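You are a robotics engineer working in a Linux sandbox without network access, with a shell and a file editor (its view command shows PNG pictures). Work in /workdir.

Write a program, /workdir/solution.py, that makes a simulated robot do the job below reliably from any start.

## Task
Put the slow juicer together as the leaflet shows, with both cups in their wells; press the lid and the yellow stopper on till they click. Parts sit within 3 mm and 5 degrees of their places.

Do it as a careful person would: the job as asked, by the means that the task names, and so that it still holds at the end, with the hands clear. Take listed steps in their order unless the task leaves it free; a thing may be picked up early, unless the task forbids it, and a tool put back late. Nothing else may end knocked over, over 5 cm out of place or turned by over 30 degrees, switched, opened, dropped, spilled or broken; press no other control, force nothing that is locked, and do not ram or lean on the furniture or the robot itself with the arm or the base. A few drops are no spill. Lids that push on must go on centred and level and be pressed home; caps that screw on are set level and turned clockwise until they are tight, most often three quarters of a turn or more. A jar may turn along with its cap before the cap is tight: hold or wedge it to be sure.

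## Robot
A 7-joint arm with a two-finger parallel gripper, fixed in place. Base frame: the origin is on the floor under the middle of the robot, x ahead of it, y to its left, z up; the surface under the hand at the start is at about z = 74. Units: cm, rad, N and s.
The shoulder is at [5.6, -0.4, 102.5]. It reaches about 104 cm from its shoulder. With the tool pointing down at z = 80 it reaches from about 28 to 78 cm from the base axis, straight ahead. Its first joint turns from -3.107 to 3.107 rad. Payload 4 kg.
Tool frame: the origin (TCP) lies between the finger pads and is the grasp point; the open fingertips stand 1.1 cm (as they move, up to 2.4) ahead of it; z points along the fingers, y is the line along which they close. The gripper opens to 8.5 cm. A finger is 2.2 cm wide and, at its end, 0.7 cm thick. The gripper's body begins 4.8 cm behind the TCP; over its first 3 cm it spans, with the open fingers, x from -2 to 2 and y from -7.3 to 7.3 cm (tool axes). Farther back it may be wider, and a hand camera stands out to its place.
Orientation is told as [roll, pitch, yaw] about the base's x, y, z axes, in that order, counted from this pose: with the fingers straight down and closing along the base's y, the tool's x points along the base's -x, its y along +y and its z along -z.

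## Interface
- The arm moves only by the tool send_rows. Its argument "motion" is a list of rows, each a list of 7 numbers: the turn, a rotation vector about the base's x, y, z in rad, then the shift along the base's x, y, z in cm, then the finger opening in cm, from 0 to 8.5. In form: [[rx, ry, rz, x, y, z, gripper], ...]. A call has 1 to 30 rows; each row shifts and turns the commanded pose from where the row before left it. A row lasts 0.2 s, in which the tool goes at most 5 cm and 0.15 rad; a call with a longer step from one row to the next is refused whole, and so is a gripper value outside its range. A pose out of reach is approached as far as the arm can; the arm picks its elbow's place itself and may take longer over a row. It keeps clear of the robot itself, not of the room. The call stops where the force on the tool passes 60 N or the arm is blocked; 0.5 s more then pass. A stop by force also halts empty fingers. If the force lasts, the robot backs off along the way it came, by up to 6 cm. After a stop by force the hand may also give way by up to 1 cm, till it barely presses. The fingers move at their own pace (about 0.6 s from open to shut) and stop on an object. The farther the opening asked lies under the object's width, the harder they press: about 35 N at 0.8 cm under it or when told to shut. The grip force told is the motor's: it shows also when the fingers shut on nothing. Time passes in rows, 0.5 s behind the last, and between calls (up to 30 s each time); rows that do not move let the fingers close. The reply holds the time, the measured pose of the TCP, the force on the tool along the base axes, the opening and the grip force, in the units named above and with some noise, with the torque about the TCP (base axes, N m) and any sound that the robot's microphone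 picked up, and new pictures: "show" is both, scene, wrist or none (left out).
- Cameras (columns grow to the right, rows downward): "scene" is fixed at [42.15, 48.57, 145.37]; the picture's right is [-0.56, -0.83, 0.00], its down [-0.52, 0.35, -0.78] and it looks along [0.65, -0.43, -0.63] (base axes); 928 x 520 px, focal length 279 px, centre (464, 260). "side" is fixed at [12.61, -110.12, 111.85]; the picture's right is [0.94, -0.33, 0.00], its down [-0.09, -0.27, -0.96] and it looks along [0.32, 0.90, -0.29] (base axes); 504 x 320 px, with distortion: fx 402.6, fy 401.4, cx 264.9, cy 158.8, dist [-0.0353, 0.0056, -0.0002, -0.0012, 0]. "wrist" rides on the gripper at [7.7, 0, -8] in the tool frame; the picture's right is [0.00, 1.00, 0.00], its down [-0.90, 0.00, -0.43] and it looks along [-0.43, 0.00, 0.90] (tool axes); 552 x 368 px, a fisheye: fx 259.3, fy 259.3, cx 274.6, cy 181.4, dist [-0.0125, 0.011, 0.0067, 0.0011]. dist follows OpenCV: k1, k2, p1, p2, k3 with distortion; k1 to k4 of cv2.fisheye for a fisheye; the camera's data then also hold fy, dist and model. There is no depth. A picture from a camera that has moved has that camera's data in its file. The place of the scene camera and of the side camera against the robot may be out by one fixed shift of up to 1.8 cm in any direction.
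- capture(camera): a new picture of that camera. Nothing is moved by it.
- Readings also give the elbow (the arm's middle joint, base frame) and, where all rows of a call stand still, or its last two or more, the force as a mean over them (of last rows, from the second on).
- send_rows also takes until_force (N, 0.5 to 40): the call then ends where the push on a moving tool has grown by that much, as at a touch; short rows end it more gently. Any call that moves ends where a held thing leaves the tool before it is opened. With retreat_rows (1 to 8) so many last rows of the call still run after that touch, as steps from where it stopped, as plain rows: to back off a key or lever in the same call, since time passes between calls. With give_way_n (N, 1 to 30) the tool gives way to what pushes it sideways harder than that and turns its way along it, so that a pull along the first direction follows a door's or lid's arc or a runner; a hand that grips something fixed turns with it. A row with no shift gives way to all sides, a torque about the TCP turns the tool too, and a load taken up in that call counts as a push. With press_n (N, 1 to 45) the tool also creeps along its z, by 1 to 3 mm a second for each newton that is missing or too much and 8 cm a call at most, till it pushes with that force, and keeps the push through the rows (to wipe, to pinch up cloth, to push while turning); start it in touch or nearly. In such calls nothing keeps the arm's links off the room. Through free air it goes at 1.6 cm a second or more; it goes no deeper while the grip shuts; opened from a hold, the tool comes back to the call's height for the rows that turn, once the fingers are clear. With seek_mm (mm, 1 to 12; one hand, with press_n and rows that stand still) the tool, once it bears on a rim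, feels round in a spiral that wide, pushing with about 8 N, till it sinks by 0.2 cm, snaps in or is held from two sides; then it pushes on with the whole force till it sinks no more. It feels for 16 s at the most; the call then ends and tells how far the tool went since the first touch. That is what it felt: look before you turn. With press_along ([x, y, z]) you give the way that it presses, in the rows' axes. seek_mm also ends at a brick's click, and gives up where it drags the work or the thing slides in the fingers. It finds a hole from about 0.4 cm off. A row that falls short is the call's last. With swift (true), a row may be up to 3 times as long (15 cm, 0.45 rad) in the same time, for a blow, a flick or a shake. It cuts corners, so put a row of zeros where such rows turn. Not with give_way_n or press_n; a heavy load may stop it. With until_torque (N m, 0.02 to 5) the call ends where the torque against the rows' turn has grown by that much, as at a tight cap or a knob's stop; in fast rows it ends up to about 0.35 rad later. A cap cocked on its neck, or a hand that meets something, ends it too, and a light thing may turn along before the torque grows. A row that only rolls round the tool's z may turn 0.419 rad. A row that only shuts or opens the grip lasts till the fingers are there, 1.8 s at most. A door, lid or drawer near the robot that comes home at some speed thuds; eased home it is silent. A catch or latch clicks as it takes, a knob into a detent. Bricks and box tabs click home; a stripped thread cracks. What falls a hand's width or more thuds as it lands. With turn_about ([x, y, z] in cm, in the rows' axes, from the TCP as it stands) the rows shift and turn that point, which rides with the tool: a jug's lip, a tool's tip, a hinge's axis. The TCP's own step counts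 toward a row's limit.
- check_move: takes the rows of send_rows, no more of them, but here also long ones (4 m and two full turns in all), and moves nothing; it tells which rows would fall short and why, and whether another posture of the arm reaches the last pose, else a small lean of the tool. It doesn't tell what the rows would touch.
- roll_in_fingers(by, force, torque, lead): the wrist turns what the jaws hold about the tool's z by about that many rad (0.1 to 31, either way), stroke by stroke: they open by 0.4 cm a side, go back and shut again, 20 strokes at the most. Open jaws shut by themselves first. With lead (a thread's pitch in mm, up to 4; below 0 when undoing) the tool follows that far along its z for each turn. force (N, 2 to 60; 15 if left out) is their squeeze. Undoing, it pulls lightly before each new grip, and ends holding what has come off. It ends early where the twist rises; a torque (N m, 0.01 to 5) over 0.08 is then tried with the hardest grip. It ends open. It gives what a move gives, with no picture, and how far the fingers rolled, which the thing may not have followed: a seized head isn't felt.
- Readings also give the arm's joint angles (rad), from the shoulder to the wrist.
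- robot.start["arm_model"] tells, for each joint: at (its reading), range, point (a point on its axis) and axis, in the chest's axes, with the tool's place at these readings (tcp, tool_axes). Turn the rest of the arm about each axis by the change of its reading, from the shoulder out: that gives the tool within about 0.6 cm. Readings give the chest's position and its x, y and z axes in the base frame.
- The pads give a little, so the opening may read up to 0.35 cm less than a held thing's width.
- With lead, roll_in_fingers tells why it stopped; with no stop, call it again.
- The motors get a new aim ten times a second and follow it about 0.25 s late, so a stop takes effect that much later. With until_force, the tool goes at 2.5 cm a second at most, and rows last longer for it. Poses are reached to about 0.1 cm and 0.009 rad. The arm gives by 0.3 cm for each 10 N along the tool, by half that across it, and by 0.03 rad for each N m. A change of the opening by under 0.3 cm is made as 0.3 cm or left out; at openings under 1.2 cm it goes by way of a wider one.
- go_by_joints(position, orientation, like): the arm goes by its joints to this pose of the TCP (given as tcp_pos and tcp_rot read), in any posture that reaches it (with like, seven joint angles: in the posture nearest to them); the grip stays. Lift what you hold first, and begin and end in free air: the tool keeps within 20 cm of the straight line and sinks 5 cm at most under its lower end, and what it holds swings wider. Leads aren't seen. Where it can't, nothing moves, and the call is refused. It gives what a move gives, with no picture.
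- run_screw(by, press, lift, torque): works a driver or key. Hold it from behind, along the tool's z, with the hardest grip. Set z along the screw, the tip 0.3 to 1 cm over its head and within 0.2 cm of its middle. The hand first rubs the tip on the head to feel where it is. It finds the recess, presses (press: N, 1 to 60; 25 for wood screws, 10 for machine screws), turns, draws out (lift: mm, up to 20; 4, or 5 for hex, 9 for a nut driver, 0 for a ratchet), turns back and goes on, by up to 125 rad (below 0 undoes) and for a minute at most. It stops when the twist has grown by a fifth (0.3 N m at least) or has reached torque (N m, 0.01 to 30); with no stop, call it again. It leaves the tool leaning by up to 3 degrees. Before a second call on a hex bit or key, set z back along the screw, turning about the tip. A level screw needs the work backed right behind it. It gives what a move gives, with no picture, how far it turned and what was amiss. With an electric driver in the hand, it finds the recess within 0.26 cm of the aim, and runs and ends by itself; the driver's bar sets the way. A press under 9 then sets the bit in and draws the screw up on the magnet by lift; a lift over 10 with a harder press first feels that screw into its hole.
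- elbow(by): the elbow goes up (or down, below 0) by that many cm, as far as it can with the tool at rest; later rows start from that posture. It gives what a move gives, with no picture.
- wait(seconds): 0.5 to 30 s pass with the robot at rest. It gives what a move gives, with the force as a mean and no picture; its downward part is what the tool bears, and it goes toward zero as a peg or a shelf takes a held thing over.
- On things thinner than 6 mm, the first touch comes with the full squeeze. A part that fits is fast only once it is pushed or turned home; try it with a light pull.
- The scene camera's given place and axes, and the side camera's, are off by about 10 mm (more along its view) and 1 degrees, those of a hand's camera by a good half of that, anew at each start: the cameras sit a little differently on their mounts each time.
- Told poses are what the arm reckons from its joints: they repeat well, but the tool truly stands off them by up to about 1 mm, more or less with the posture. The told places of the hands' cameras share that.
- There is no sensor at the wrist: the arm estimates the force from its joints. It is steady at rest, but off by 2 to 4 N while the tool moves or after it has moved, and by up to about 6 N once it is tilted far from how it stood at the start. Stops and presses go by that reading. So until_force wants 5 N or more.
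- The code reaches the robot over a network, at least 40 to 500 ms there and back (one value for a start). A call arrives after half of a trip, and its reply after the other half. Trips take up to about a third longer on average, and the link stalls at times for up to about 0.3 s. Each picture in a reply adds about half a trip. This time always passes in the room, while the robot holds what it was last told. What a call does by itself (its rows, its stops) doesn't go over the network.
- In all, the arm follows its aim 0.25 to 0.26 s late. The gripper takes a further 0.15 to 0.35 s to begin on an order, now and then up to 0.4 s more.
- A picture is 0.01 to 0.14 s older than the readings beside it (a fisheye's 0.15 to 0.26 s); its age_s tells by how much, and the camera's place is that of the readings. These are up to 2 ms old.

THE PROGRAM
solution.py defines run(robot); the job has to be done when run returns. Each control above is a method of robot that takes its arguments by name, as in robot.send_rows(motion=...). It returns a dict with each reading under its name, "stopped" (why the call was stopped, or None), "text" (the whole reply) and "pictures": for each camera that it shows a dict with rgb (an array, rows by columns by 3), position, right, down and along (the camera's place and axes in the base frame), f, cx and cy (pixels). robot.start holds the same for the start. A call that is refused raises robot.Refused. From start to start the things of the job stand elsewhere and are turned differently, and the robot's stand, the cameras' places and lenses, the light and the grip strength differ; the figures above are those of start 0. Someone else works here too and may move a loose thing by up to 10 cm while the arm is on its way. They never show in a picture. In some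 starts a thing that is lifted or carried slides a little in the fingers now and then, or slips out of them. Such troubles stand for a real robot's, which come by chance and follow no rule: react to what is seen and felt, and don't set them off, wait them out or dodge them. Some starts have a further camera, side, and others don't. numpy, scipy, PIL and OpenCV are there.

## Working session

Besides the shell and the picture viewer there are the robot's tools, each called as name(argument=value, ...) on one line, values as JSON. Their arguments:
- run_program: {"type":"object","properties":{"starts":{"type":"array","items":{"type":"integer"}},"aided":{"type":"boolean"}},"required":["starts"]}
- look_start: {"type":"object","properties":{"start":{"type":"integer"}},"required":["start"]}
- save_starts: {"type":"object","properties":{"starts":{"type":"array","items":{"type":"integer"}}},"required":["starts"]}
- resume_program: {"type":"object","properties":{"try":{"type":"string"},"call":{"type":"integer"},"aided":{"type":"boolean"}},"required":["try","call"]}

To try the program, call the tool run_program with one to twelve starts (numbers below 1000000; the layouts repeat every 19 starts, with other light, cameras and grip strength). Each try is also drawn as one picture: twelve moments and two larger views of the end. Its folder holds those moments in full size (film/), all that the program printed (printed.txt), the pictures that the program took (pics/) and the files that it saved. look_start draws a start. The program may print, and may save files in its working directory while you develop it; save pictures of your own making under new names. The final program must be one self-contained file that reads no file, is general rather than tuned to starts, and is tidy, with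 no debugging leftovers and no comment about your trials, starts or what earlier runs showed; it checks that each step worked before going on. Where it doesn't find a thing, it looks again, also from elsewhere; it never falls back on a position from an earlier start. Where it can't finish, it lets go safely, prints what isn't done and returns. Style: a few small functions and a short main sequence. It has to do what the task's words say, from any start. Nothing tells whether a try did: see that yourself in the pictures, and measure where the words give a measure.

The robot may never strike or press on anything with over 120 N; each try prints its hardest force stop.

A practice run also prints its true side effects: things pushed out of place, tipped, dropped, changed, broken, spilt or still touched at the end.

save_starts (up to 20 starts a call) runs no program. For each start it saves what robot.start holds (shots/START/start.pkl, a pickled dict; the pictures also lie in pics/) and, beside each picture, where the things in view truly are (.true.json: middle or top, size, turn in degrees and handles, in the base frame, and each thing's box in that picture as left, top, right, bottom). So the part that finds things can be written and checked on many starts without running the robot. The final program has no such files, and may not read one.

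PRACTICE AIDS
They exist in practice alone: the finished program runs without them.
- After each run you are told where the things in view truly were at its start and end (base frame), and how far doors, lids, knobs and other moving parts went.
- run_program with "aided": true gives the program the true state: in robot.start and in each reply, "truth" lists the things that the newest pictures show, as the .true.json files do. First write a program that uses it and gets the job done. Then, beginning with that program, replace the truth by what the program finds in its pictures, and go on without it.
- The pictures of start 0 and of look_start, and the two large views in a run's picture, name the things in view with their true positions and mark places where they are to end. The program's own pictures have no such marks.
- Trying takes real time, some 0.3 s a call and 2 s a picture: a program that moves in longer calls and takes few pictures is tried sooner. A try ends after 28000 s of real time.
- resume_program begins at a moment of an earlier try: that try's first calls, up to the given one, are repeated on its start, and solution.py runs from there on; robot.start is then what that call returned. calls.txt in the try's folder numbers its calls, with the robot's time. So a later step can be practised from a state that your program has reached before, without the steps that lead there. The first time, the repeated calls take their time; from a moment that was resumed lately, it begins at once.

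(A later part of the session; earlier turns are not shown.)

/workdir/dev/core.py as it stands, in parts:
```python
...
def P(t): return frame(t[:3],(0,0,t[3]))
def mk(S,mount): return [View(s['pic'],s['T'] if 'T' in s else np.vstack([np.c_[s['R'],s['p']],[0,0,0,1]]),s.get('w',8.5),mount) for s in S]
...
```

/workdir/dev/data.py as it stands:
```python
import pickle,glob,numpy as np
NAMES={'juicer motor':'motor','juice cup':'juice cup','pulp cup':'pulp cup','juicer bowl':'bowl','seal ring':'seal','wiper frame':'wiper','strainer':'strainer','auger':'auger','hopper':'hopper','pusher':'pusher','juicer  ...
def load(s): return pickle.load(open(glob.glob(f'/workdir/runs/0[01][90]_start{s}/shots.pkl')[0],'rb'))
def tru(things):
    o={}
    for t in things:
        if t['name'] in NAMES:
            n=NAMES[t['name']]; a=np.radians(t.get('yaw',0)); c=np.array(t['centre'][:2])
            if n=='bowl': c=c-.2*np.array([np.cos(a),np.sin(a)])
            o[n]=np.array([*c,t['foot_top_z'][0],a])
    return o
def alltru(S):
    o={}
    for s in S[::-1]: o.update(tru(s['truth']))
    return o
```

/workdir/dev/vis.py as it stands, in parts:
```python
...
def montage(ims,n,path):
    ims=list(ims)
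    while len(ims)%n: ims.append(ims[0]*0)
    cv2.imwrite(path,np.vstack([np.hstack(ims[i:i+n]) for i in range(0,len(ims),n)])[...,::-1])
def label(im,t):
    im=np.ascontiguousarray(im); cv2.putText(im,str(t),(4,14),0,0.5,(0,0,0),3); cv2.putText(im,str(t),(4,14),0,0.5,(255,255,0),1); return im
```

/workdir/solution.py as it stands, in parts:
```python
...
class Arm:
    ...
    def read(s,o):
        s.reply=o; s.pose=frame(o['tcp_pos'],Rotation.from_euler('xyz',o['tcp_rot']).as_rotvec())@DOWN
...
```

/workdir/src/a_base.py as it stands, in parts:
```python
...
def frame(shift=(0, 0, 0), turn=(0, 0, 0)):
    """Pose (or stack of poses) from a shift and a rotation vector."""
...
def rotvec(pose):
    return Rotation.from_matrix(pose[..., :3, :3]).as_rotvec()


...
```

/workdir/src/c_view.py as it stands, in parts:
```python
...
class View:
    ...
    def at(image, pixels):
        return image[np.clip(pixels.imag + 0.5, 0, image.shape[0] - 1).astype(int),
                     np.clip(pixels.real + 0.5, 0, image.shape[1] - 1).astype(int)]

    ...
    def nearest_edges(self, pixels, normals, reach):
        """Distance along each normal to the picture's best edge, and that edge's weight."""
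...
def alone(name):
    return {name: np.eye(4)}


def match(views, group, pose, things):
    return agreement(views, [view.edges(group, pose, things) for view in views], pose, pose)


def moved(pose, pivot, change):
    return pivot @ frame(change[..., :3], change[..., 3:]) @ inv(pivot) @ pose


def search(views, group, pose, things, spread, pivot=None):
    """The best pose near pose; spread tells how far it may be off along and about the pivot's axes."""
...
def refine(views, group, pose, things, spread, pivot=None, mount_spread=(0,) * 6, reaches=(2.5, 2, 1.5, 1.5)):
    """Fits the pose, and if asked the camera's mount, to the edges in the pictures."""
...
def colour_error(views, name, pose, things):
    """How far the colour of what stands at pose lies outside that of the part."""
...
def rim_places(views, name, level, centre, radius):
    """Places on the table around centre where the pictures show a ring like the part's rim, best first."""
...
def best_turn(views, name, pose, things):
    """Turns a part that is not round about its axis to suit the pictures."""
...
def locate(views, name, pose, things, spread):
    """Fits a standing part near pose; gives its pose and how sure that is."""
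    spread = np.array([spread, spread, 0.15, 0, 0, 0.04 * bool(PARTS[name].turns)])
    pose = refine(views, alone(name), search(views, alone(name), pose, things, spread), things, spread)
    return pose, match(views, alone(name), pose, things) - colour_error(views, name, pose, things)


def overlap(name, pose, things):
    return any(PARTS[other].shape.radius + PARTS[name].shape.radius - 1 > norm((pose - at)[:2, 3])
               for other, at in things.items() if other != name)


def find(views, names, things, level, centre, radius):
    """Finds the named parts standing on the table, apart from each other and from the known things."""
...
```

View /workdir/start0/pics/000_scene.png

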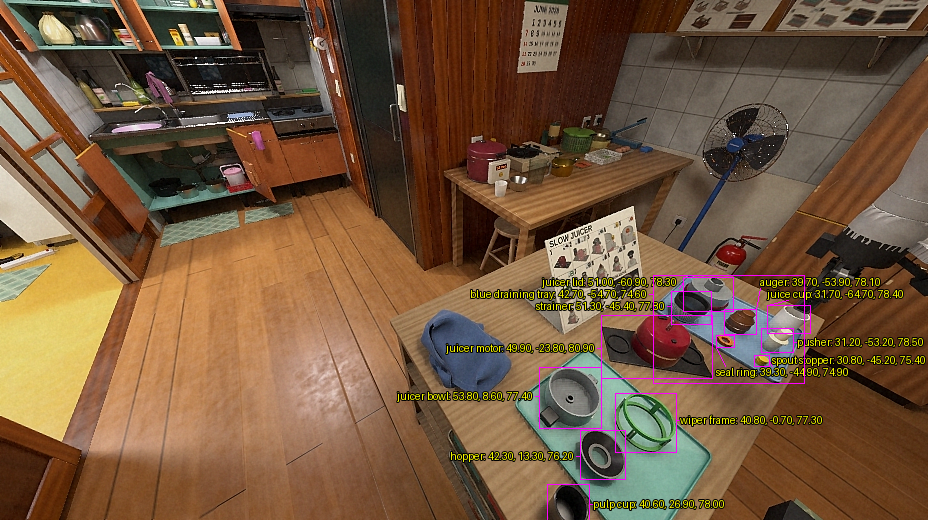

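```bash
cd /workdir && grep -E "^(down|press|hover|shut|   dz)" runs/007_start4/printed.txt | cut -c1-230; cat > /tmp/m.py <<'E'
exec(open('/workdir/dev/core.py').read())
S=pickle.load(open('/workdir/runs/007_start4/shots.pkl','rb'))
ims=[label(cv2.resize(s['pic']['rgb'],(460,307),interpolation=cv2.INTER_AREA),s['tag']) for s in S if s['tag'].endswith('hover')]
montage(ims,4,'/tmp/a.png')
print(S[3]['truth'][:3])
E
python /tmp/m.py
```

```text
shut           22.3 [45.26, 29.07, 81.42] [0.002, -0.002, -2.51] F [-1.8, 0.6, -2.0] [0.02, -0.19, -0.04] w 5.6 35.6 [ 0.49  0.71 -0.23  1.67  0.21  0.79 -0.18] ['mean force: [-1.88, 0.75, -1.29]']
hover          31.1 [52.03, -22.04, 84.02] [-0.002, -0.004, -3.049] F [0.0, 0.5, -3.1] [-0.22, -0.05, -0.02] w 5.6 36.1 [-0.47  0.69 -0.03  1.56  0.03  0.89  0.52] []
down           33.6 [52.0, -22.1, 82.22] [0.0, -0.004, -3.049] F [-0.4, 1.7, -1.8] [-0.3, -0.06, -0.01] w 5.6 35.4 [-0.47  0.72 -0.03  1.58  0.03  0.84  0.52] ["stopped in row 9: the force on the tool changed by as much as was ask
   dz [-0.03098983 -0.00596287  0.25824838]
shut           50.8 [33.06, -60.5, 81.86] [-0.002, -0.002, 1.984] F [0.8, 0.7, -0.3] [-0.15, 0.06, 0.05] w 5.6 35.8 [-1.06  1.06  0.25  0.86 -0.23  1.25  0.1 ] ['mean force: [0.57, 0.76, -0.5]']
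hover          59.8 [32.66, -23.91, 83.86] [-0.005, -0.004, 0.103] F [-0.2, 0.3, -1.8] [-0.06, -0.09, 0.0] w 5.6 35.8 [-0.28  0.48  0.61  2.12 -0.44  0.66 -1.84] []
down           62.2 [32.76, -23.9, 82.24] [-0.005, -0.004, 0.103] F [1.3, 0.5, -0.6] [-0.09, 0.14, 0.03] w 5.6 36.0 [-0.3   0.52  0.58  2.13 -0.49  0.62 -1.81] ["stopped in row 8: the force on the tool changed by as much as was as
   dz [0.04098983 0.03996287 0.27824838]
shut           80.3 [53.82, 3.27, 80.35] [-0.002, -0.004, -3.133] F [0.4, 1.2, 1.7] [-0.07, -0.01, -0.02] w 0.51 34.3 [ 0.04  0.7  -0.04  1.71  0.03  0.74 -0.08] ['mean force: [0.51, 1.65, 1.96]']
hover          88.2 [36.62, -23.56, 94.99] [-0.003, 0.0, 1.66] F [0.7, 0.4, -3.1] [0.02, 0.19, 0.0] w 0.51 33.7 [-0.35  0.3   0.4   1.86 -0.14  1.01 -0.67] []
down           92.8 [36.74, -23.53, 89.96] [-0.007, 0.0, 1.665] F [1.2, 0.6, -2.6] [-0.01, 0.03, 0.12] w 0.51 34.0 [-0.37  0.37  0.38  1.94 -0.19  0.85 -0.62] ["stopped in row 19: the force on the tool changed by as much as was as
   dz [0.03913835 0.02935963 0.02572748]
shut           108.7 [33.78, -40.99, 77.26] [-0.002, 0.005, 2.667] F [-0.3, 0.5, -2.2] [-0.21, -0.16, -0.03] w 1.88 35.9 [-0.86  0.78  0.19  1.68 -0.22  0.7   0.69] ['mean force: [-0.61, 0.1, -1.89]']
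hover          115.9 [34.48, -23.8, 91.4] [-0.002, 0.003, -3.051] F [-1.2, -0.5, -1.3] [-0.09, -0.12, -0.04] w 2.24 36.2 [-0.64  0.31  0.08  1.96 -0.04  0.87  0.83] []
down           118.1 [34.47, -23.81, 90.27] [-0.002, 0.003, -3.051] F [-1.6, 0.3, 0.0] [-0.09, -0.28, 0.01] w 2.24 35.4 [-0.64  0.33  0.08  1.97 -0.04  0.84  0.84] ["stopped in row 6: the force on the tool changed by as much as wa
   dz [ 0.03879369 -0.03369652  0.85658333]
press          122.0 [34.34, -23.89, 89.37] [-0.005, -0.004, -3.045] F [-5.0, 1.1, 11.2] [0.1, 0.11, 0.01] w 2.24 35.6 [-0.64  0.35  0.08  1.98 -0.04  0.82  0.84] []
   dz [-0.09120631 -0.11369652 -0.04341667]
shut           138.9 [42.29, -41.35, 76.96] [0.0, 0.003, 2.297] F [0.8, 0.1, 2.4] [-0.23, -0.07, 0.01] w 2.79 35.7 [-0.72  0.87  0.24  1.47 -0.25  0.82  0.2 ] ['mean force: [0.98, 0.56, 1.8]']
hover          145.1 [42.36, -23.03, 91.29] [0.002, 0.0, 2.573] F [0.8, -0.8, -1.5] [0.14, -0.07, 0.01] w 2.79 35.9 [-0.43  0.43  0.19  1.77 -0.1   0.95  0.09] []
down           148.2 [42.36, -23.04, 88.59] [0.002, 0.0, 2.573] F [-1.3, 0.9, 0.8] [-0.26, -0.24, 0.02] w 3.69 36.1 [-0.44  0.47  0.19  1.81 -0.11  0.87  0.1 ] ["stopped in row 11: the force on the tool changed by as much as was a
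   dz [-0.015      -0.023       0.80673745]
shut           163.7 [43.52, -4.7, 81.75] [0.002, -0.007, -2.536] F [0.2, 0.0, -1.2] [-0.04, -0.04, 0.13] w 0.36 31.5 [-0.18  0.52 -0.08  2.05  0.08  0.58  0.65] ['mean force: [0.06, 0.06, -1.3]']
hover          171.2 [39.8, -27.12, 98.58] [0.003, 0.004, 2.581] F [-0.7, -0.6, -1.1] [0.03, -0.15, -0.05] w 0.36 32.2 [-0.5   0.35  0.24  1.64 -0.09  1.16  0.2 ] []
down           176.6 [39.73, -27.15, 92.69] [0.003, 0.004, 2.581] F [0.1, 0.5, 1.2] [-0.01, 0.02, -0.03] w 0.36 31.8 [-0.51  0.42  0.23  1.75 -0.11  0.99  0.22] ["stopped in row 22: the force on the tool changed by as much as was 
   dz [-0.05164614 -0.03458375  0.05572748]
shut           190.4 [54.33, -49.86, 82.85] [-0.002, 0.0, 2.992] F [-1.1, 1.3, -1.3] [-0.24, -0.24, -0.04] w 0.65 36.5 [-0.76  1.16  0.16  0.6  -0.14  1.4   0.7 ] ['mean force: [-1.38, 1.7, -1.28]']
hover          199.8 [40.16, -26.61, 100.64] [-0.003, 0.002, 2.576] F [-0.6, 0.0, -2.1] [-0.32, -0.06, -0.01] w 0.72 35.8 [-0.48  0.33  0.25  1.6  -0.09  1.23  0.19] []
down           203.1 [40.04, -26.63, 98.07] [-0.005, 0.005, 2.578] F [-2.0, 0.9, -3.7] [-0.14, -0.37, 0.01] w 0.72 35.7 [-0.49  0.35  0.25  1.65 -0.1   1.14  0.2 ] ["stopped in row 12: the force on the tool changed by as much as w
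   dz [-0.03573781  0.02064739  4.33287945]
shut           219.5 [41.99, -50.34, 82.75] [0.005, -0.002, 2.19] F [0.0, -1.0, -0.6] [0.15, -0.18, 0.04] w 3.19 35.9 [-0.81  0.94  0.31  1.11 -0.27  1.13  0.16] ['mean force: [0.09, -0.68, -0.81]']
hover          224.9 [42.33, -23.01, 101.64] [0.004, 0.001, 2.578] F [-1.5, 0.9, -1.6] [-0.27, -0.2, 0.02] w 3.19 35.6 [-0.4   0.32  0.22  1.58 -0.07  1.25  0.07] []
down           231.0 [42.37, -22.99, 94.15] [0.004, 0.001, 2.576] F [-1.4, 0.7, -1.3] [-0.13, -0.17, 0.0] w 3.19 35.9 [-0.41  0.39  0.21  1.73 -0.09  1.03  0.09] []
   dz [-0.005       0.027      -0.50683081]
shut           247.9 [52.28, -57.7, 81.81] [-0.005, 0.302, 2.241] F [-0.2, -0.5, -1.4] [-0.1, -0.13, -0.08] w 4.31 35.7 [-0.78  1.03  0.28  0.97 -0.32  0.87  0.17] ['mean force: [-0.22, -0.05, -1.26]']
hover          256.0 [41.85, -22.69, 101.85] [-0.004, 0.295, 2.582] F [-1.4, -0.1, -2.6] [-0.09, -0.35, 0.1] w 4.31 35.9 [-0.38  0.11  0.22  1.88 -0.05  0.86  0.06] []
down           261.0 [41.83, -22.77, 96.66] [-0.004, 0.299, 2.581] F [1.3, 2.1, -1.1] [-0.41, -0.06, -0.06] w 4.31 35.5 [-0.39  0.17  0.22  2.   -0.08  0.68  0.09] ["stopped in row 20: the force on the tool changed by as much as w
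   dz [ 0.00480118 -0.10089756  0.25670339]
press          264.9 [41.82, -22.77, 96.52] [-0.005, 0.313, 2.584] F [-6.2, 4.9, 20.7] [-0.24, -0.31, 0.09] w 4.31 36.0 [-0.39  0.17  0.22  2.01 -0.09  0.65  0.1 ] ['heard: snap']
   dz [-0.00519882 -0.10089756  0.11670339]
shut           280.5 [42.38, 8.63, 78.54] [-0.77, 0.004, -3.139] F [-1.0, -0.7, 0.9] [-0.03, -0.32, -0.02] w 0.4 31.7 [-0.4   0.82 -0.07  2.07 -0.98  0.84  1.23] ['mean force: [-1.02, -0.55, 0.39]']
hover          288.8 [39.83, -27.05, 102.41] [-0.773, -0.001, 2.58] F [-1.7, 0.0, -2.0] [0.06, -0.37, -0.03] w 0.4 31.3 [-0.93  0.56  0.3   1.47 -0.74  1.68  0.8 ] []
down           292.1 [39.86, -27.0, 99.65] [-0.776, 0.002, 2.576] F [-0.8, 0.9, -0.5] [-0.12, -0.44, -0.1] w 0.4 31.3 [-0.94  0.59  0.29  1.52 -0.75  1.61  0.85] ["stopped in row 12: the force on the tool changed by as much as was
   dz [0.02076217 0.024401   0.25477024]
shut           309.1 [33.47, -48.93, 82.92] [-0.002, -0.003, 2.784] F [0.1, 0.6, -1.2] [-0.13, -0.03, -0.05] w 2.56 35.4 [-0.85  0.82  0.39  1.38 -0.34  1.01  0.95] ['mean force: [-0.01, 0.53, -1.15]']
hover          317.4 [42.36, -23.1, 108.7] [0.0, -0.005, 2.576] F [-1.4, 0.1, -1.0] [-0.15, -0.29, 0.02] w 2.56 36.1 [-0.26  0.3   0.44  1.4  -0.12  1.48  0.13] []
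down           323.7 [42.33, -23.1, 101.48] [0.0, -0.005, 2.576] F [-1.4, 1.1, -0.2] [-0.11, -0.16, -0.04] w 2.56 36.3 [-0.26  0.33  0.42  1.58 -0.14  1.26  0.14] ["stopped in row 27: the force on the tool changed by as much as wa
   dz [-0.045      -0.083       0.29127002]
[{'name': 'juicer motor', 'centre': [42.4, -23.0, 80.9], 'size': [26.4, 12.4, 13.9], 'yaw': -175.0, 'tilt': 0, 'foot_top_z': [74.0, 87.9]}, {'name': 'juice cup', 'centre': [33.1, -60.5, 78.4], 'size': [5.8, 5.7, 8.0], 'yaw': -92.0, 'tilt': 0, 'foot_top_z': [74.4, 82.4]}, {'name': 'pulp cup', 'centre': [52.1, -22.1, 80.6], 'size': [5.8, 5.7, 8.0], 'yaw': -149.0, 'tilt': 0, 'foot_top_z': [76.6, 84.6]}]
```

View /tmp/a.png

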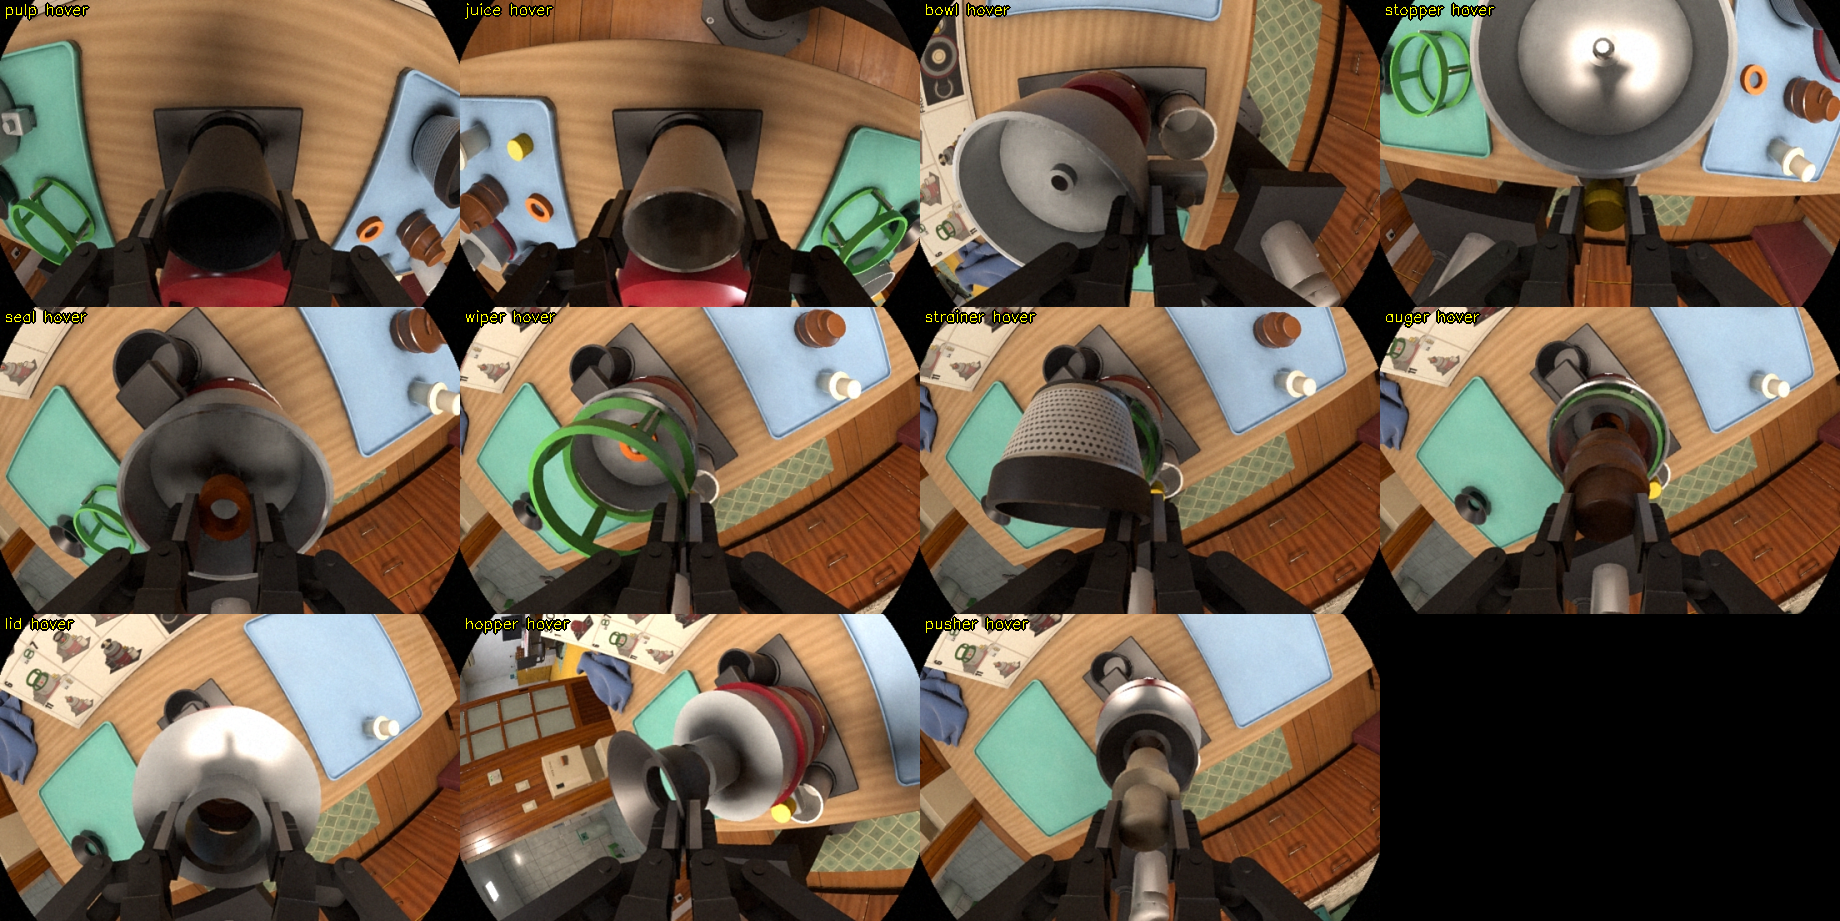

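```bash
cd /workdir && python - <<'E'
import re
p='src/c_view.py'; s=open(p).read()
s=s.replace('''def moved(pose, pivot, change):''','''def fitness(views, group, pose, things):
    """The share of the visible edges that the pictures show just where they should be."""
    hits = []
    for view in views:
        edges = view.edges(group, pose, things)
        if len(edges):
            pixels, normals = view.pixels(pose, edges[:, :3]), view.normals(pose, edges)
            offset, weight = view.nearest_edges(pixels, normals, 2.5)
            along = (view.at(view.direction, pixels + offset * normals) * normals.conj() ** 2).real
            hits += list(weight * np.maximum(along, 0) * np.exp(-offset ** 2))
    return sum(hits) / (len(hits) + 8)


def moved(pose, pivot, change):''')
s+='''

def calibrate(views, motor):
    """Corrects the camera's mount, so that all pictures agree on the motor; gives the motor's pose."""
    mount, points = views[0].mount, PARTS['motor'].shape.fixed_edges[::4, :3]
    good = [view for view in views if view.at(view.free, view.pixels(motor, points)).mean() > 0.7]
    spread = np.array([1, 1, 0.7, 0, 0, 0.03])
    seen = [view.pixels(refine([view], alone('motor'), search([view], alone('motor'), motor, {}, spread), {}, spread), points)
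            for view in good]

    def misses(values):
        mount[:] = frame(values[:3], values[3:6])
        pose = motor @ frame(values[6:9], (0, 0, values[9]))
        miss = np.concatenate([view.pixels(pose, points) - pixels for view, pixels in zip(good, seen)])
        return np.r_[miss.real, miss.imag, values[:6] * (1, 1, 1, 50, 50, 50)]

    values = least_squares(misses, np.zeros(10), loss='cauchy', x_scale='jac').x
    mount[:] = frame(values[:3], values[3:6])
    motor = motor @ frame(values[6:9], (0, 0, values[9]))
    for _ in range(2):
        motor = refine(views, alone('motor'), motor, {}, (0.5, 0.5, 0.3, 0, 0, 0.02), mount_spread=[0.5] * 3 + [0.01] * 3)
    return motor
'''
open(p,'w').write(s)
E
cat > /tmp/t1.py <<'E'
exec(open('/workdir/dev/core.py').read())
import time
np.set_printoptions(precision=3,suppress=True,linewidth=200)
old=pickle.load(open('/workdir/dev/mounts.pkl','rb'))
out={}
for s in range(19+int(sys.argv[1]),38,2):
    S=load(s); tr=alltru(S[:5]); mount=np.eye(4); V=mk(S,mount); t0=time.time()
    f=find(V[:5],['motor'],{},TABLE-TRAY/2,(45,0),60)
    if not f: print(s,'none'); continue
    t1=time.time(); m=calibrate(V,f['motor']); t2=time.time()
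    e=inv(P(tr['motor']))@m
    print(s,'%.1f %.1f'%(t1-t0,t2-t1),e[:3,3],'%.3f'%rotvec(e)[2],'mount',mount[:3,3],rotvec(mount),np.array([fitness([v],alone('motor'),m,{}) for v in V]).round(2))
    errs=[]
    for n in ('bowl','lid','strainer','hopper','auger','pulp cup'):
        p,_=locate(V[:5],n,P(tr[n]),{k:P(t) for k,t in tr.items()},.3); errs.append(norm(p[:3,3]-tr[n][:3]))
    print('     part errs',np.array(errs).round(2))
    out[s]=mount.copy()
pickle.dump(out,open('/tmp/mounts%s.pkl'%sys.argv[1],'wb'))
E
export OMP_NUM_THREADS=1; python /tmp/t1.py 0 > /tmp/o0 2>&1 & python /tmp/t1.py 1 > /tmp/o1 2>&1; wait; cat /tmp/o0 /tmp/o1
```

```text
19 4.2 0.9 [-0.015  0.1   -0.004] 0.009 mount [ 0.06  -0.349  1.083] [-0.003  0.002  0.001] [0.36 0.47 0.43 0.53 0.   0.56 0.58 0.59 0.4  0.56]
     part errs [0.21 0.51 0.47 0.05 0.24 0.15]
21 2.8 0.8 [ 0.084 -0.046  0.112] -0.007 mount [ 1.03   0.448 -0.065] [-0.004  0.002 -0.014] [0.44 0.56 0.52 0.5  0.57 0.57 0.63 0.01 0.03 0.01]
     part errs [0.1  0.16 0.08 0.12 0.13 0.16]
23 2.8 0.6 [ 0.079 -0.069 -0.051] 0.001 mount [-0.217 -0.202  0.095] [-0.001  0.007  0.006] [0.41 0.4  0.34 0.51 0.   0.5  0.59 0.58 0.57 0.59]
     part errs [0.32 0.39 0.42 0.26 0.26 0.17]
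25 2.9 0.7 [-0.034 -0.058  0.137] 0.002 mount [-0.364 -0.076  1.054] [-0.005  0.     0.001] [0.   0.37 0.45 0.32 0.52 0.51 0.59 0.56 0.47 0.59]
     part errs [0.08 0.64 0.52 0.18 0.37 0.11]
27 2.6 0.8 [-0.018  0.001  0.041] 0.006 mount [ 0.891 -0.232 -0.465] [-0.007  0.     0.007] [0.35 0.53 0.46 0.38 0.48 0.47 0.56 0.6  0.58 0.6 ]
     part errs [0.21 0.26 0.17 0.15 0.17 0.25]
29 3.6 1.1 [-0.003 -0.017  0.046] 0.008 mount [ 0.025  0.546 -1.168] [-0.002 -0.    -0.002] [0.   0.45 0.5  0.41 0.37 0.45 0.56 0.6  0.54 0.61]
     part errs [0.31 0.1  0.13 0.15 0.09 0.15]
31 3.9 1.3 [ 0.014  0.064 -0.065] -0.002 mount [-0.308  0.438  1.227] [-0.005  0.003 -0.009] [0.03 0.34 0.49 0.34 0.49 0.42 0.51 0.58 0.48 0.56]
     part errs [0.19 0.34 0.16 0.08 0.22 0.15]
33 4.6 1.3 [ 0.012  0.003 -0.089] 0.010 mount [-0.105  0.466  0.331] [0.008 0.012 0.007] [0.37 0.42 0.33 0.42 0.46 0.41 0.49 0.57 0.51 0.48]
     part errs [0.27 0.19 0.22 0.18 0.19 0.15]
35 3.6 0.8 [-0.043  0.066  0.101] 0.006 mount [-0.468 -0.301 -0.572] [-0.005  0.008 -0.004] [0.   0.54 0.46 0.43 0.5  0.46 0.62 0.65 0.55 0.61]
     part errs [0.21 0.12 0.2  0.18 0.18 0.25]
37 4.1 0.6 [-0.085 -0.063  0.053] -0.000 mount [-0.305 -0.296  0.765] [-0.002  0.006  0.011] [0.   0.45 0.51 0.49 0.52 0.55 0.62 0.65 0.56 0.62]
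     part errs [0.12 0.14 0.23 0.09 0.1  0.05]
20 4.1 0.8 [-0.001 -0.069 -0.09 ] -0.002 mount [ 0.07  -0.299 -0.126] [-0.006  0.004  0.007] [0.   0.44 0.37 0.31 0.37 0.33 0.5  0.55 0.48 0.5 ]
     part errs [0.4  0.17 0.21 0.25 0.24 0.22]
22 3.4 0.7 [ 0.077 -0.018  0.063] 0.009 mount [ 0.503 -0.74   0.226] [ 0.003 -0.005 -0.01 ] [0.48 0.53 0.38 0.44 0.49 0.5  0.54 0.59 0.59 0.51]
     part errs [0.14 0.08 0.1  0.08 0.1  0.09]
24 2.4 0.6 [0.14  0.076 0.006] -0.002 mount [-0.187 -0.357  0.45 ] [-0.005 -0.001  0.008] [0.44 0.34 0.58 0.   0.   0.58 0.51 0.66 0.56 0.6 ]
     part errs [0.3  0.16 0.19 0.27 0.18 0.1 ]
26 2.4 0.6 [-0.003 -0.039  0.125] 0.000 mount [ 0.319 -0.334  0.153] [-0.001  0.006  0.008] [0.38 0.36 0.3  0.33 0.   0.36 0.46 0.53 0.41 0.51]
     part errs [0.25 0.27 0.18 0.2  0.1  0.38]
28 2.6 0.7 [ 0.084 -0.147 -0.032] -0.005 mount [ 0.531  0.012 -0.659] [-0.006  0.003  0.013] [0.3  0.42 0.52 0.49 0.   0.56 0.54 0.66 0.48 0.51]
     part errs [0.22 0.58 0.58 0.23 0.28 0.09]
30 2.6 1.0 [-0.053  0.036  0.09 ] -0.007 mount [ 0.148 -0.252 -0.385] [ 0.001 -0.007 -0.01 ] [0.41 0.36 0.48 0.53 0.   0.47 0.55 0.61 0.51 0.62]
     part errs [0.06 0.07 0.09 0.07 0.1  0.14]
32 3.2 0.6 [ 0.004 -0.14   0.189] -0.003 mount [-0.278  0.079  0.399] [-0.005  0.005  0.001] [0.39 0.4  0.35 0.51 0.   0.42 0.56 0.64 0.56 0.58]
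     part errs [0.27 0.51 0.28 0.41 0.25 0.27]
34 3.0 0.7 [ 0.013  0.052 -0.073] 0.004 mount [-0.191  0.066  0.471] [-0.004  0.002  0.002] [0.27 0.5  0.44 0.41 0.5  0.45 0.57 0.62 0.54 0.56]
     part errs [0.33 0.2  0.28 0.21 0.21 0.21]
36 3.8 1.3 [ 0.017 -0.044 -0.041] -0.003 mount [0.096 0.255 1.317] [0.003 0.001 0.001] [0.41 0.46 0.48 0.44 0.5  0.52 0.56 0.65 0.57 0.55]
     part errs [0.27 0.23 0.17 0.16 0.19 0.08]
```

```bash
cd /workdir && python - <<'E'
import pickle
a=pickle.load(open('/tmp/mounts0.pkl','rb')); a.update(pickle.load(open('/tmp/mounts1.pkl','rb'))); pickle.dump(a,open('dev/mounts.pkl','wb'))
E
cat > /tmp/t2.py <<'E'
exec(open('/workdir/dev/core.py').read())
import time
np.set_printoptions(precision=2,suppress=True,linewidth=200)
M=pickle.load(open('/workdir/dev/mounts.pkl','rb'))
rows=[]
for s in range(19+int(sys.argv[1]),38,2):
    S=load(s); tr=alltru(S[:5]); V=mk(S[:5],M[s]); things={'motor':P(tr['motor'])}; T=np.zeros(3)
    for name in list(PARTS)[1:]:
        t0=time.time()
        poses=[p for p in frame(rim_places(V,name,TABLE+TRAY/2,(45,0),70)[:40]) if not overlap(name,p,things)]
        t1=time.time()
        poses.sort(key=lambda pose: colour_error(V, name, pose, {}) - match(V, alone(name), pose, {}))
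        t2=time.time()
        for i,p in enumerate(poses[:3]):
            p,w=locate(V,name,best_turn(V,name,p,things),things,.3)
            rows.append((s,name,i,norm(p[:2,3]-tr[name][:2]),w,fitness(V,alone(name),p,things),colour_error(V,name,p,things)))
        T+=[t1-t0,t2-t1,time.time()-t2]
    print(s,T,flush=True)
pickle.dump(rows,open('/tmp/rows%s.pkl'%sys.argv[1],'wb'))
E
export OMP_NUM_THREADS=1; python /tmp/t2.py 0 > /tmp/o0 2>&1 & python /tmp/t2.py 1 > /tmp/o1 2>&1; wait; head -3 /tmp/o0; python - <<'E'
import pickle,numpy as np
R=pickle.load(open('/tmp/rows0.pkl','rb'))+pickle.load(open('/tmp/rows1.pkl','rb'))
for n in dict.fromkeys(r[1] for r in R):
    t=[max([r for r in R if r[1]==n and r[0]==s and r[3]<.8],key=lambda r:r[5]-r[6],default=(s,n,9,9,0,0,0)) for s in range(19,38)]
    f=[r for r in R if r[1]==n and r[3]>1.2]
    print('%-10s'%n,'true w',np.sort([r[4] for r in t])[:3].round(2),'fit',np.sort([r[5]-r[6] for r in t])[[0,1,2,9]].round(2),'rank',max(r[2] for r in t),'| false w',np.sort([r[4] for r in f])[::-1][:3].round(2),'fit',np.sort([r[5]-r[6] for r in f])[::-1][:4].round(2))
E
```

```text
19 [7.27 5.41 3.19]
21 [7.62 5.67 5.85]
23 [5.98 4.91 3.38]
pulp cup   true w [0.69 0.72 0.73] fit [0.32 0.37 0.39 0.43] rank 0 | false w [0.52 0.49 0.48] fit [0.2  0.19 0.18 0.17]
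juice cup  true w [0.   0.59 0.6 ] fit [0.   0.26 0.28 0.31] rank 9 | false w [0.65 0.63 0.58] fit [0.26 0.24 0.23 0.21]
bowl       true w [0.56 0.56 0.56] fit [0.28 0.28 0.29 0.31] rank 0 | false w [0.35 0.34 0.34] fit [0.19 0.18 0.17 0.17]
stopper    true w [0.5  0.5  0.57] fit [0.32 0.39 0.41 0.46] rank 1 | false w [0.54 0.53 0.52] fit [0.33 0.31 0.31 0.28]
seal       true w [0.66 0.67 0.69] fit [0.38 0.41 0.42 0.46] rank 0 | false w [0.46 0.43 0.4 ] fit [0.32 0.3  0.24 0.22]
wiper      true w [0.51 0.52 0.52] fit [0.23 0.25 0.25 0.27] rank 0 | false w [0.12 0.1  0.08] fit [-0.06 -0.08 -0.09 -0.1 ]
strainer   true w [0.67 0.71 0.72] fit [0.34 0.37 0.37 0.43] rank 0 | false w [0.65 0.63 0.61] fit [0.25 0.23 0.21 0.21]
auger      true w [0.57 0.62 0.62] fit [0.37 0.42 0.44 0.48] rank 0 | false w [0.32 0.29 0.27] fit [0.16 0.13 0.12 0.12]
lid        true w [0.6  0.61 0.63] fit [0.35 0.36 0.36 0.43] rank 0 | false w [0.36 0.36 0.35] fit [0.18 0.18 0.18 0.18]
hopper     true w [0.71 0.73 0.76] fit [0.35 0.37 0.4  0.44] rank 0 | false w [0.57 0.5  0.49] fit [0.28 0.24 0.21 0.19]
pusher     true w [0.47 0.51 0.51] fit [0.29 0.29 0.3  0.38] rank 1 | false w [0.6  0.45 0.43] fit [0.35 0.34 0.3  0.3 ]
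```

```bash
cd /workdir && python - <<'E'
import pickle,numpy as np
R=pickle.load(open('/tmp/rows0.pkl','rb'))+pickle.load(open('/tmp/rows1.pkl','rb'))
for s in range(19,38):
    r=[r for r in R if r[0]==s and r[1]=='juice cup']
    if min(x[3] for x in r)>.6: print([np.round(x[2:],2) for x in r],s)
for r in R:
    if r[1] in('pusher','stopper') and r[3]>1.2 and r[5]-r[6]>.25: print(r[:2],np.round(r[2:],2))
E
cat dev/geo.py | head -40; cat runs/007_start4/calls.txt | head -20
```

```text
[array([0.  , 0.62, 0.61, 0.31, 0.  ]), array([ 1.  , 92.  ,  0.53,  0.43,  0.3 ]), array([ 2.  , 79.04,  0.24,  0.16,  0.23])] 19
[array([0.  , 0.62, 0.68, 0.37, 0.  ]), array([ 1.  , 91.46,  0.46,  0.41,  0.27]), array([ 2.  , 81.25,  0.2 ,  0.13,  0.26])] 28
[array([0.  , 0.86, 0.63, 0.32, 0.  ]), array([ 1.  , 91.38,  0.58,  0.33,  0.12]), array([ 2.  , 27.82,  0.27,  0.14,  0.06])] 32
(19, 'pusher') [ 1.   21.29  0.39  0.27  0.  ]
(21, 'stopper') [0.   8.47 0.44 0.33 0.04]
(21, 'pusher') [ 1.   21.33  0.38  0.28  0.  ]
(27, 'pusher') [ 1.   21.3   0.36  0.27  0.  ]
(33, 'pusher') [ 0.   67.43  0.6   0.35  0.  ]
(33, 'pusher') [ 2.   21.21  0.38  0.29  0.  ]
(35, 'stopper') [1.   8.44 0.49 0.26 0.  ]
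(35, 'pusher') [ 1.   21.23  0.38  0.27  0.  ]
(37, 'stopper') [1.   8.53 0.54 0.26 0.  ]
(20, 'pusher') [ 1.   21.43  0.4   0.3   0.  ]
(22, 'stopper') [1.   8.42 0.53 0.33 0.  ]
(22, 'pusher') [ 1.   21.33  0.38  0.27  0.  ]
(24, 'stopper') [1.   8.74 0.46 0.3  0.02]
(24, 'stopper') [2.000e+00 9.592e+01 3.400e-01 3.300e-01 2.000e-02]
(24, 'pusher') [ 1.   80.87  0.45  0.34  0.  ]
(26, 'pusher') [ 2.   21.57  0.42  0.26  0.  ]
(28, 'stopper') [1.   8.5  0.48 0.31 0.  ]
(28, 'pusher') [ 1.   80.42  0.43  0.3   0.  ]
(32, 'stopper') [1.   8.62 0.5  0.26 0.  ]
(32, 'pusher') [ 2.   21.5   0.37  0.27  0.  ]
(34, 'pusher') [ 1.   21.34  0.36  0.26  0.  ]
(36, 'pusher') [ 1.   21.33  0.38  0.27  0.  ]
import numpy as np, cv2, pickle
from scipy.spatial.transform import Rotation as Rot
from scipy.optimize import least_squares
class V:
    def __init__(s,pic):
        s.pic=pic; s.A=np.array([pic['right'],pic['down'],pic['along']],float); s.c=np.array(pic['position'],float)
        im=np.sqrt(pic['rgb'].astype(np.float32)/255+0.02)
        im=cv2.GaussianBlur(im,(0,0),0.7)
        s.gx=cv2.Sobel(im,-1,1,0)/8; s.gy=cv2.Sobel(im,-1,0,1)/8
    def cam(s,P,cal): return Rot.from_rotvec(cal[:3]).apply(((P-s.c)@s.A.T).reshape(-1,3)-cal[3:6]).reshape(P.shape)
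    def eye(s,cal): return s.c+cal[3:6]@s.A
    def px(s,P,cal):
        q=s.cam(P,cal); x,y,z=q[...,0],q[...,1],q[...,2]; pic=s.pic
        r=np.hypot(x,y)+1e-12; th=np.arctan2(r,z); k=pic['dist']; t2=th*th
        d=th*(1+t2*(k[0]+t2*(k[1]+t2*(k[2]+t2*k[3]))))/r*pic['f']*(1+(cal[6] if len(cal)>6 else 0))
        return np.stack([pic['cx']+x*d,pic['cy']+y*d],-1)
    def grad(s,u,n):
        sh=u.shape[:-1]; m=u.reshape(-1,sh[-1],2).astype(np.float32)
        gx=cv2.remap(s.gx,m,None,cv2.INTER_LINEAR).reshape(*sh,3); gy=cv2.remap(s.gy,m,None,cv2.INTER_LINEAR).reshape(*sh,3)
        return np.linalg.norm(gx*n[...,0:1]+gy*n[...,1:2],axis=-1), np.linalg.norm(gx*n[...,1:2]-gy*n[...,0:1],axis=-1)
    def un(s,P,T,cal):
        u=s.px(P,cal); t=s.px(P+0.01*T,cal)-u; t/=np.linalg.norm(t,axis=-1,keepdims=True)
        return u,np.stack([t[...,1],-t[...,0]],-1)
    def edges(s,u,n,L):
        d=np.arange(-L-.25,L+.26,.25); g,_=s.grad(u[:,None]+d[None,:,None]*n[:,None],n[:,None])
        g=cv2.GaussianBlur(g,(7,1),1.2)
        k=g.argmax(1); ok=(k>0)&(k<len(d)-1); k=np.clip(k,1,len(d)-2); i=np.arange(len(u))
        a,b,c=g[i,k-1],g[i,k],g[i,k+1]; off=d[k]+.25*(a-c)/(2*(a-2*b+c)-1e-9)
        ok&=(b>0.012)&(u[:,1]<232)&(u[:,1]>3)
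        return u+np.clip(off,-L,L)[:,None]*n,ok,b
def circle(c,r,z,n=60):
    a=np.arange(n)*2*np.pi/n
    return np.stack([c[0]+r*np.cos(a),c[1]+r*np.sin(a),z+0*a],-1),np.stack([-np.sin(a),np.cos(a),0*a],-1)
1 8.6 s go_by_joints
2 12.4 s send_rows
3 13.3 s send_rows
4 14.1 s send_rows
5 15.0 s send_rows
6 15.1 s capture
7 17.8 s send_rows
8 18.7 s send_rows
9 19.5 s send_rows
10 20.3 s send_rows
11 22.3 s send_rows
12 22.4 s capture
13 23.3 s send_rows
14 23.5 s capture
15 28.6 s send_rows
16 29.4 s send_rows
17 30.2 s send_rows
18 31.1 s send_rows
19 31.2 s capture
20 33.6 s send_rows
```

```bash
cd /workdir && python - <<'E'
import cv2,glob,numpy as np
fs=sorted(glob.glob('runs/007_start4/film/*.png')); print(fs); ims=[cv2.imread(f) for f in fs]; print([i.shape for i in ims])
print(cv2.imread('runs/007_start4/film.png').shape)
E
```

```text
['runs/007_start4/film/00_0s.png', 'runs/007_start4/film/01_20s.png', 'runs/007_start4/film/02_41s.png', 'runs/007_start4/film/03_62s.png', 'runs/007_start4/film/04_86s.png', 'runs/007_start4/film/05_105s.png', 'runs/007_start4/film/06_129s.png', 'runs/007_start4/film/07_155s.png', 'runs/007_start4/film/08_188s.png', 'runs/007_start4/film/09_238s.png', 'runs/007_start4/film/10_282s.png', 'runs/007_start4/film/11_327s.png']
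[(400, 640, 3), (400, 640, 3), (400, 640, 3), (400, 640, 3), (400, 640, 3), (400, 640, 3), (400, 640, 3), (400, 640, 3), (400, 640, 3), (400, 640, 3), (400, 640, 3), (400, 640, 3)]
(1000, 1280, 3)
```

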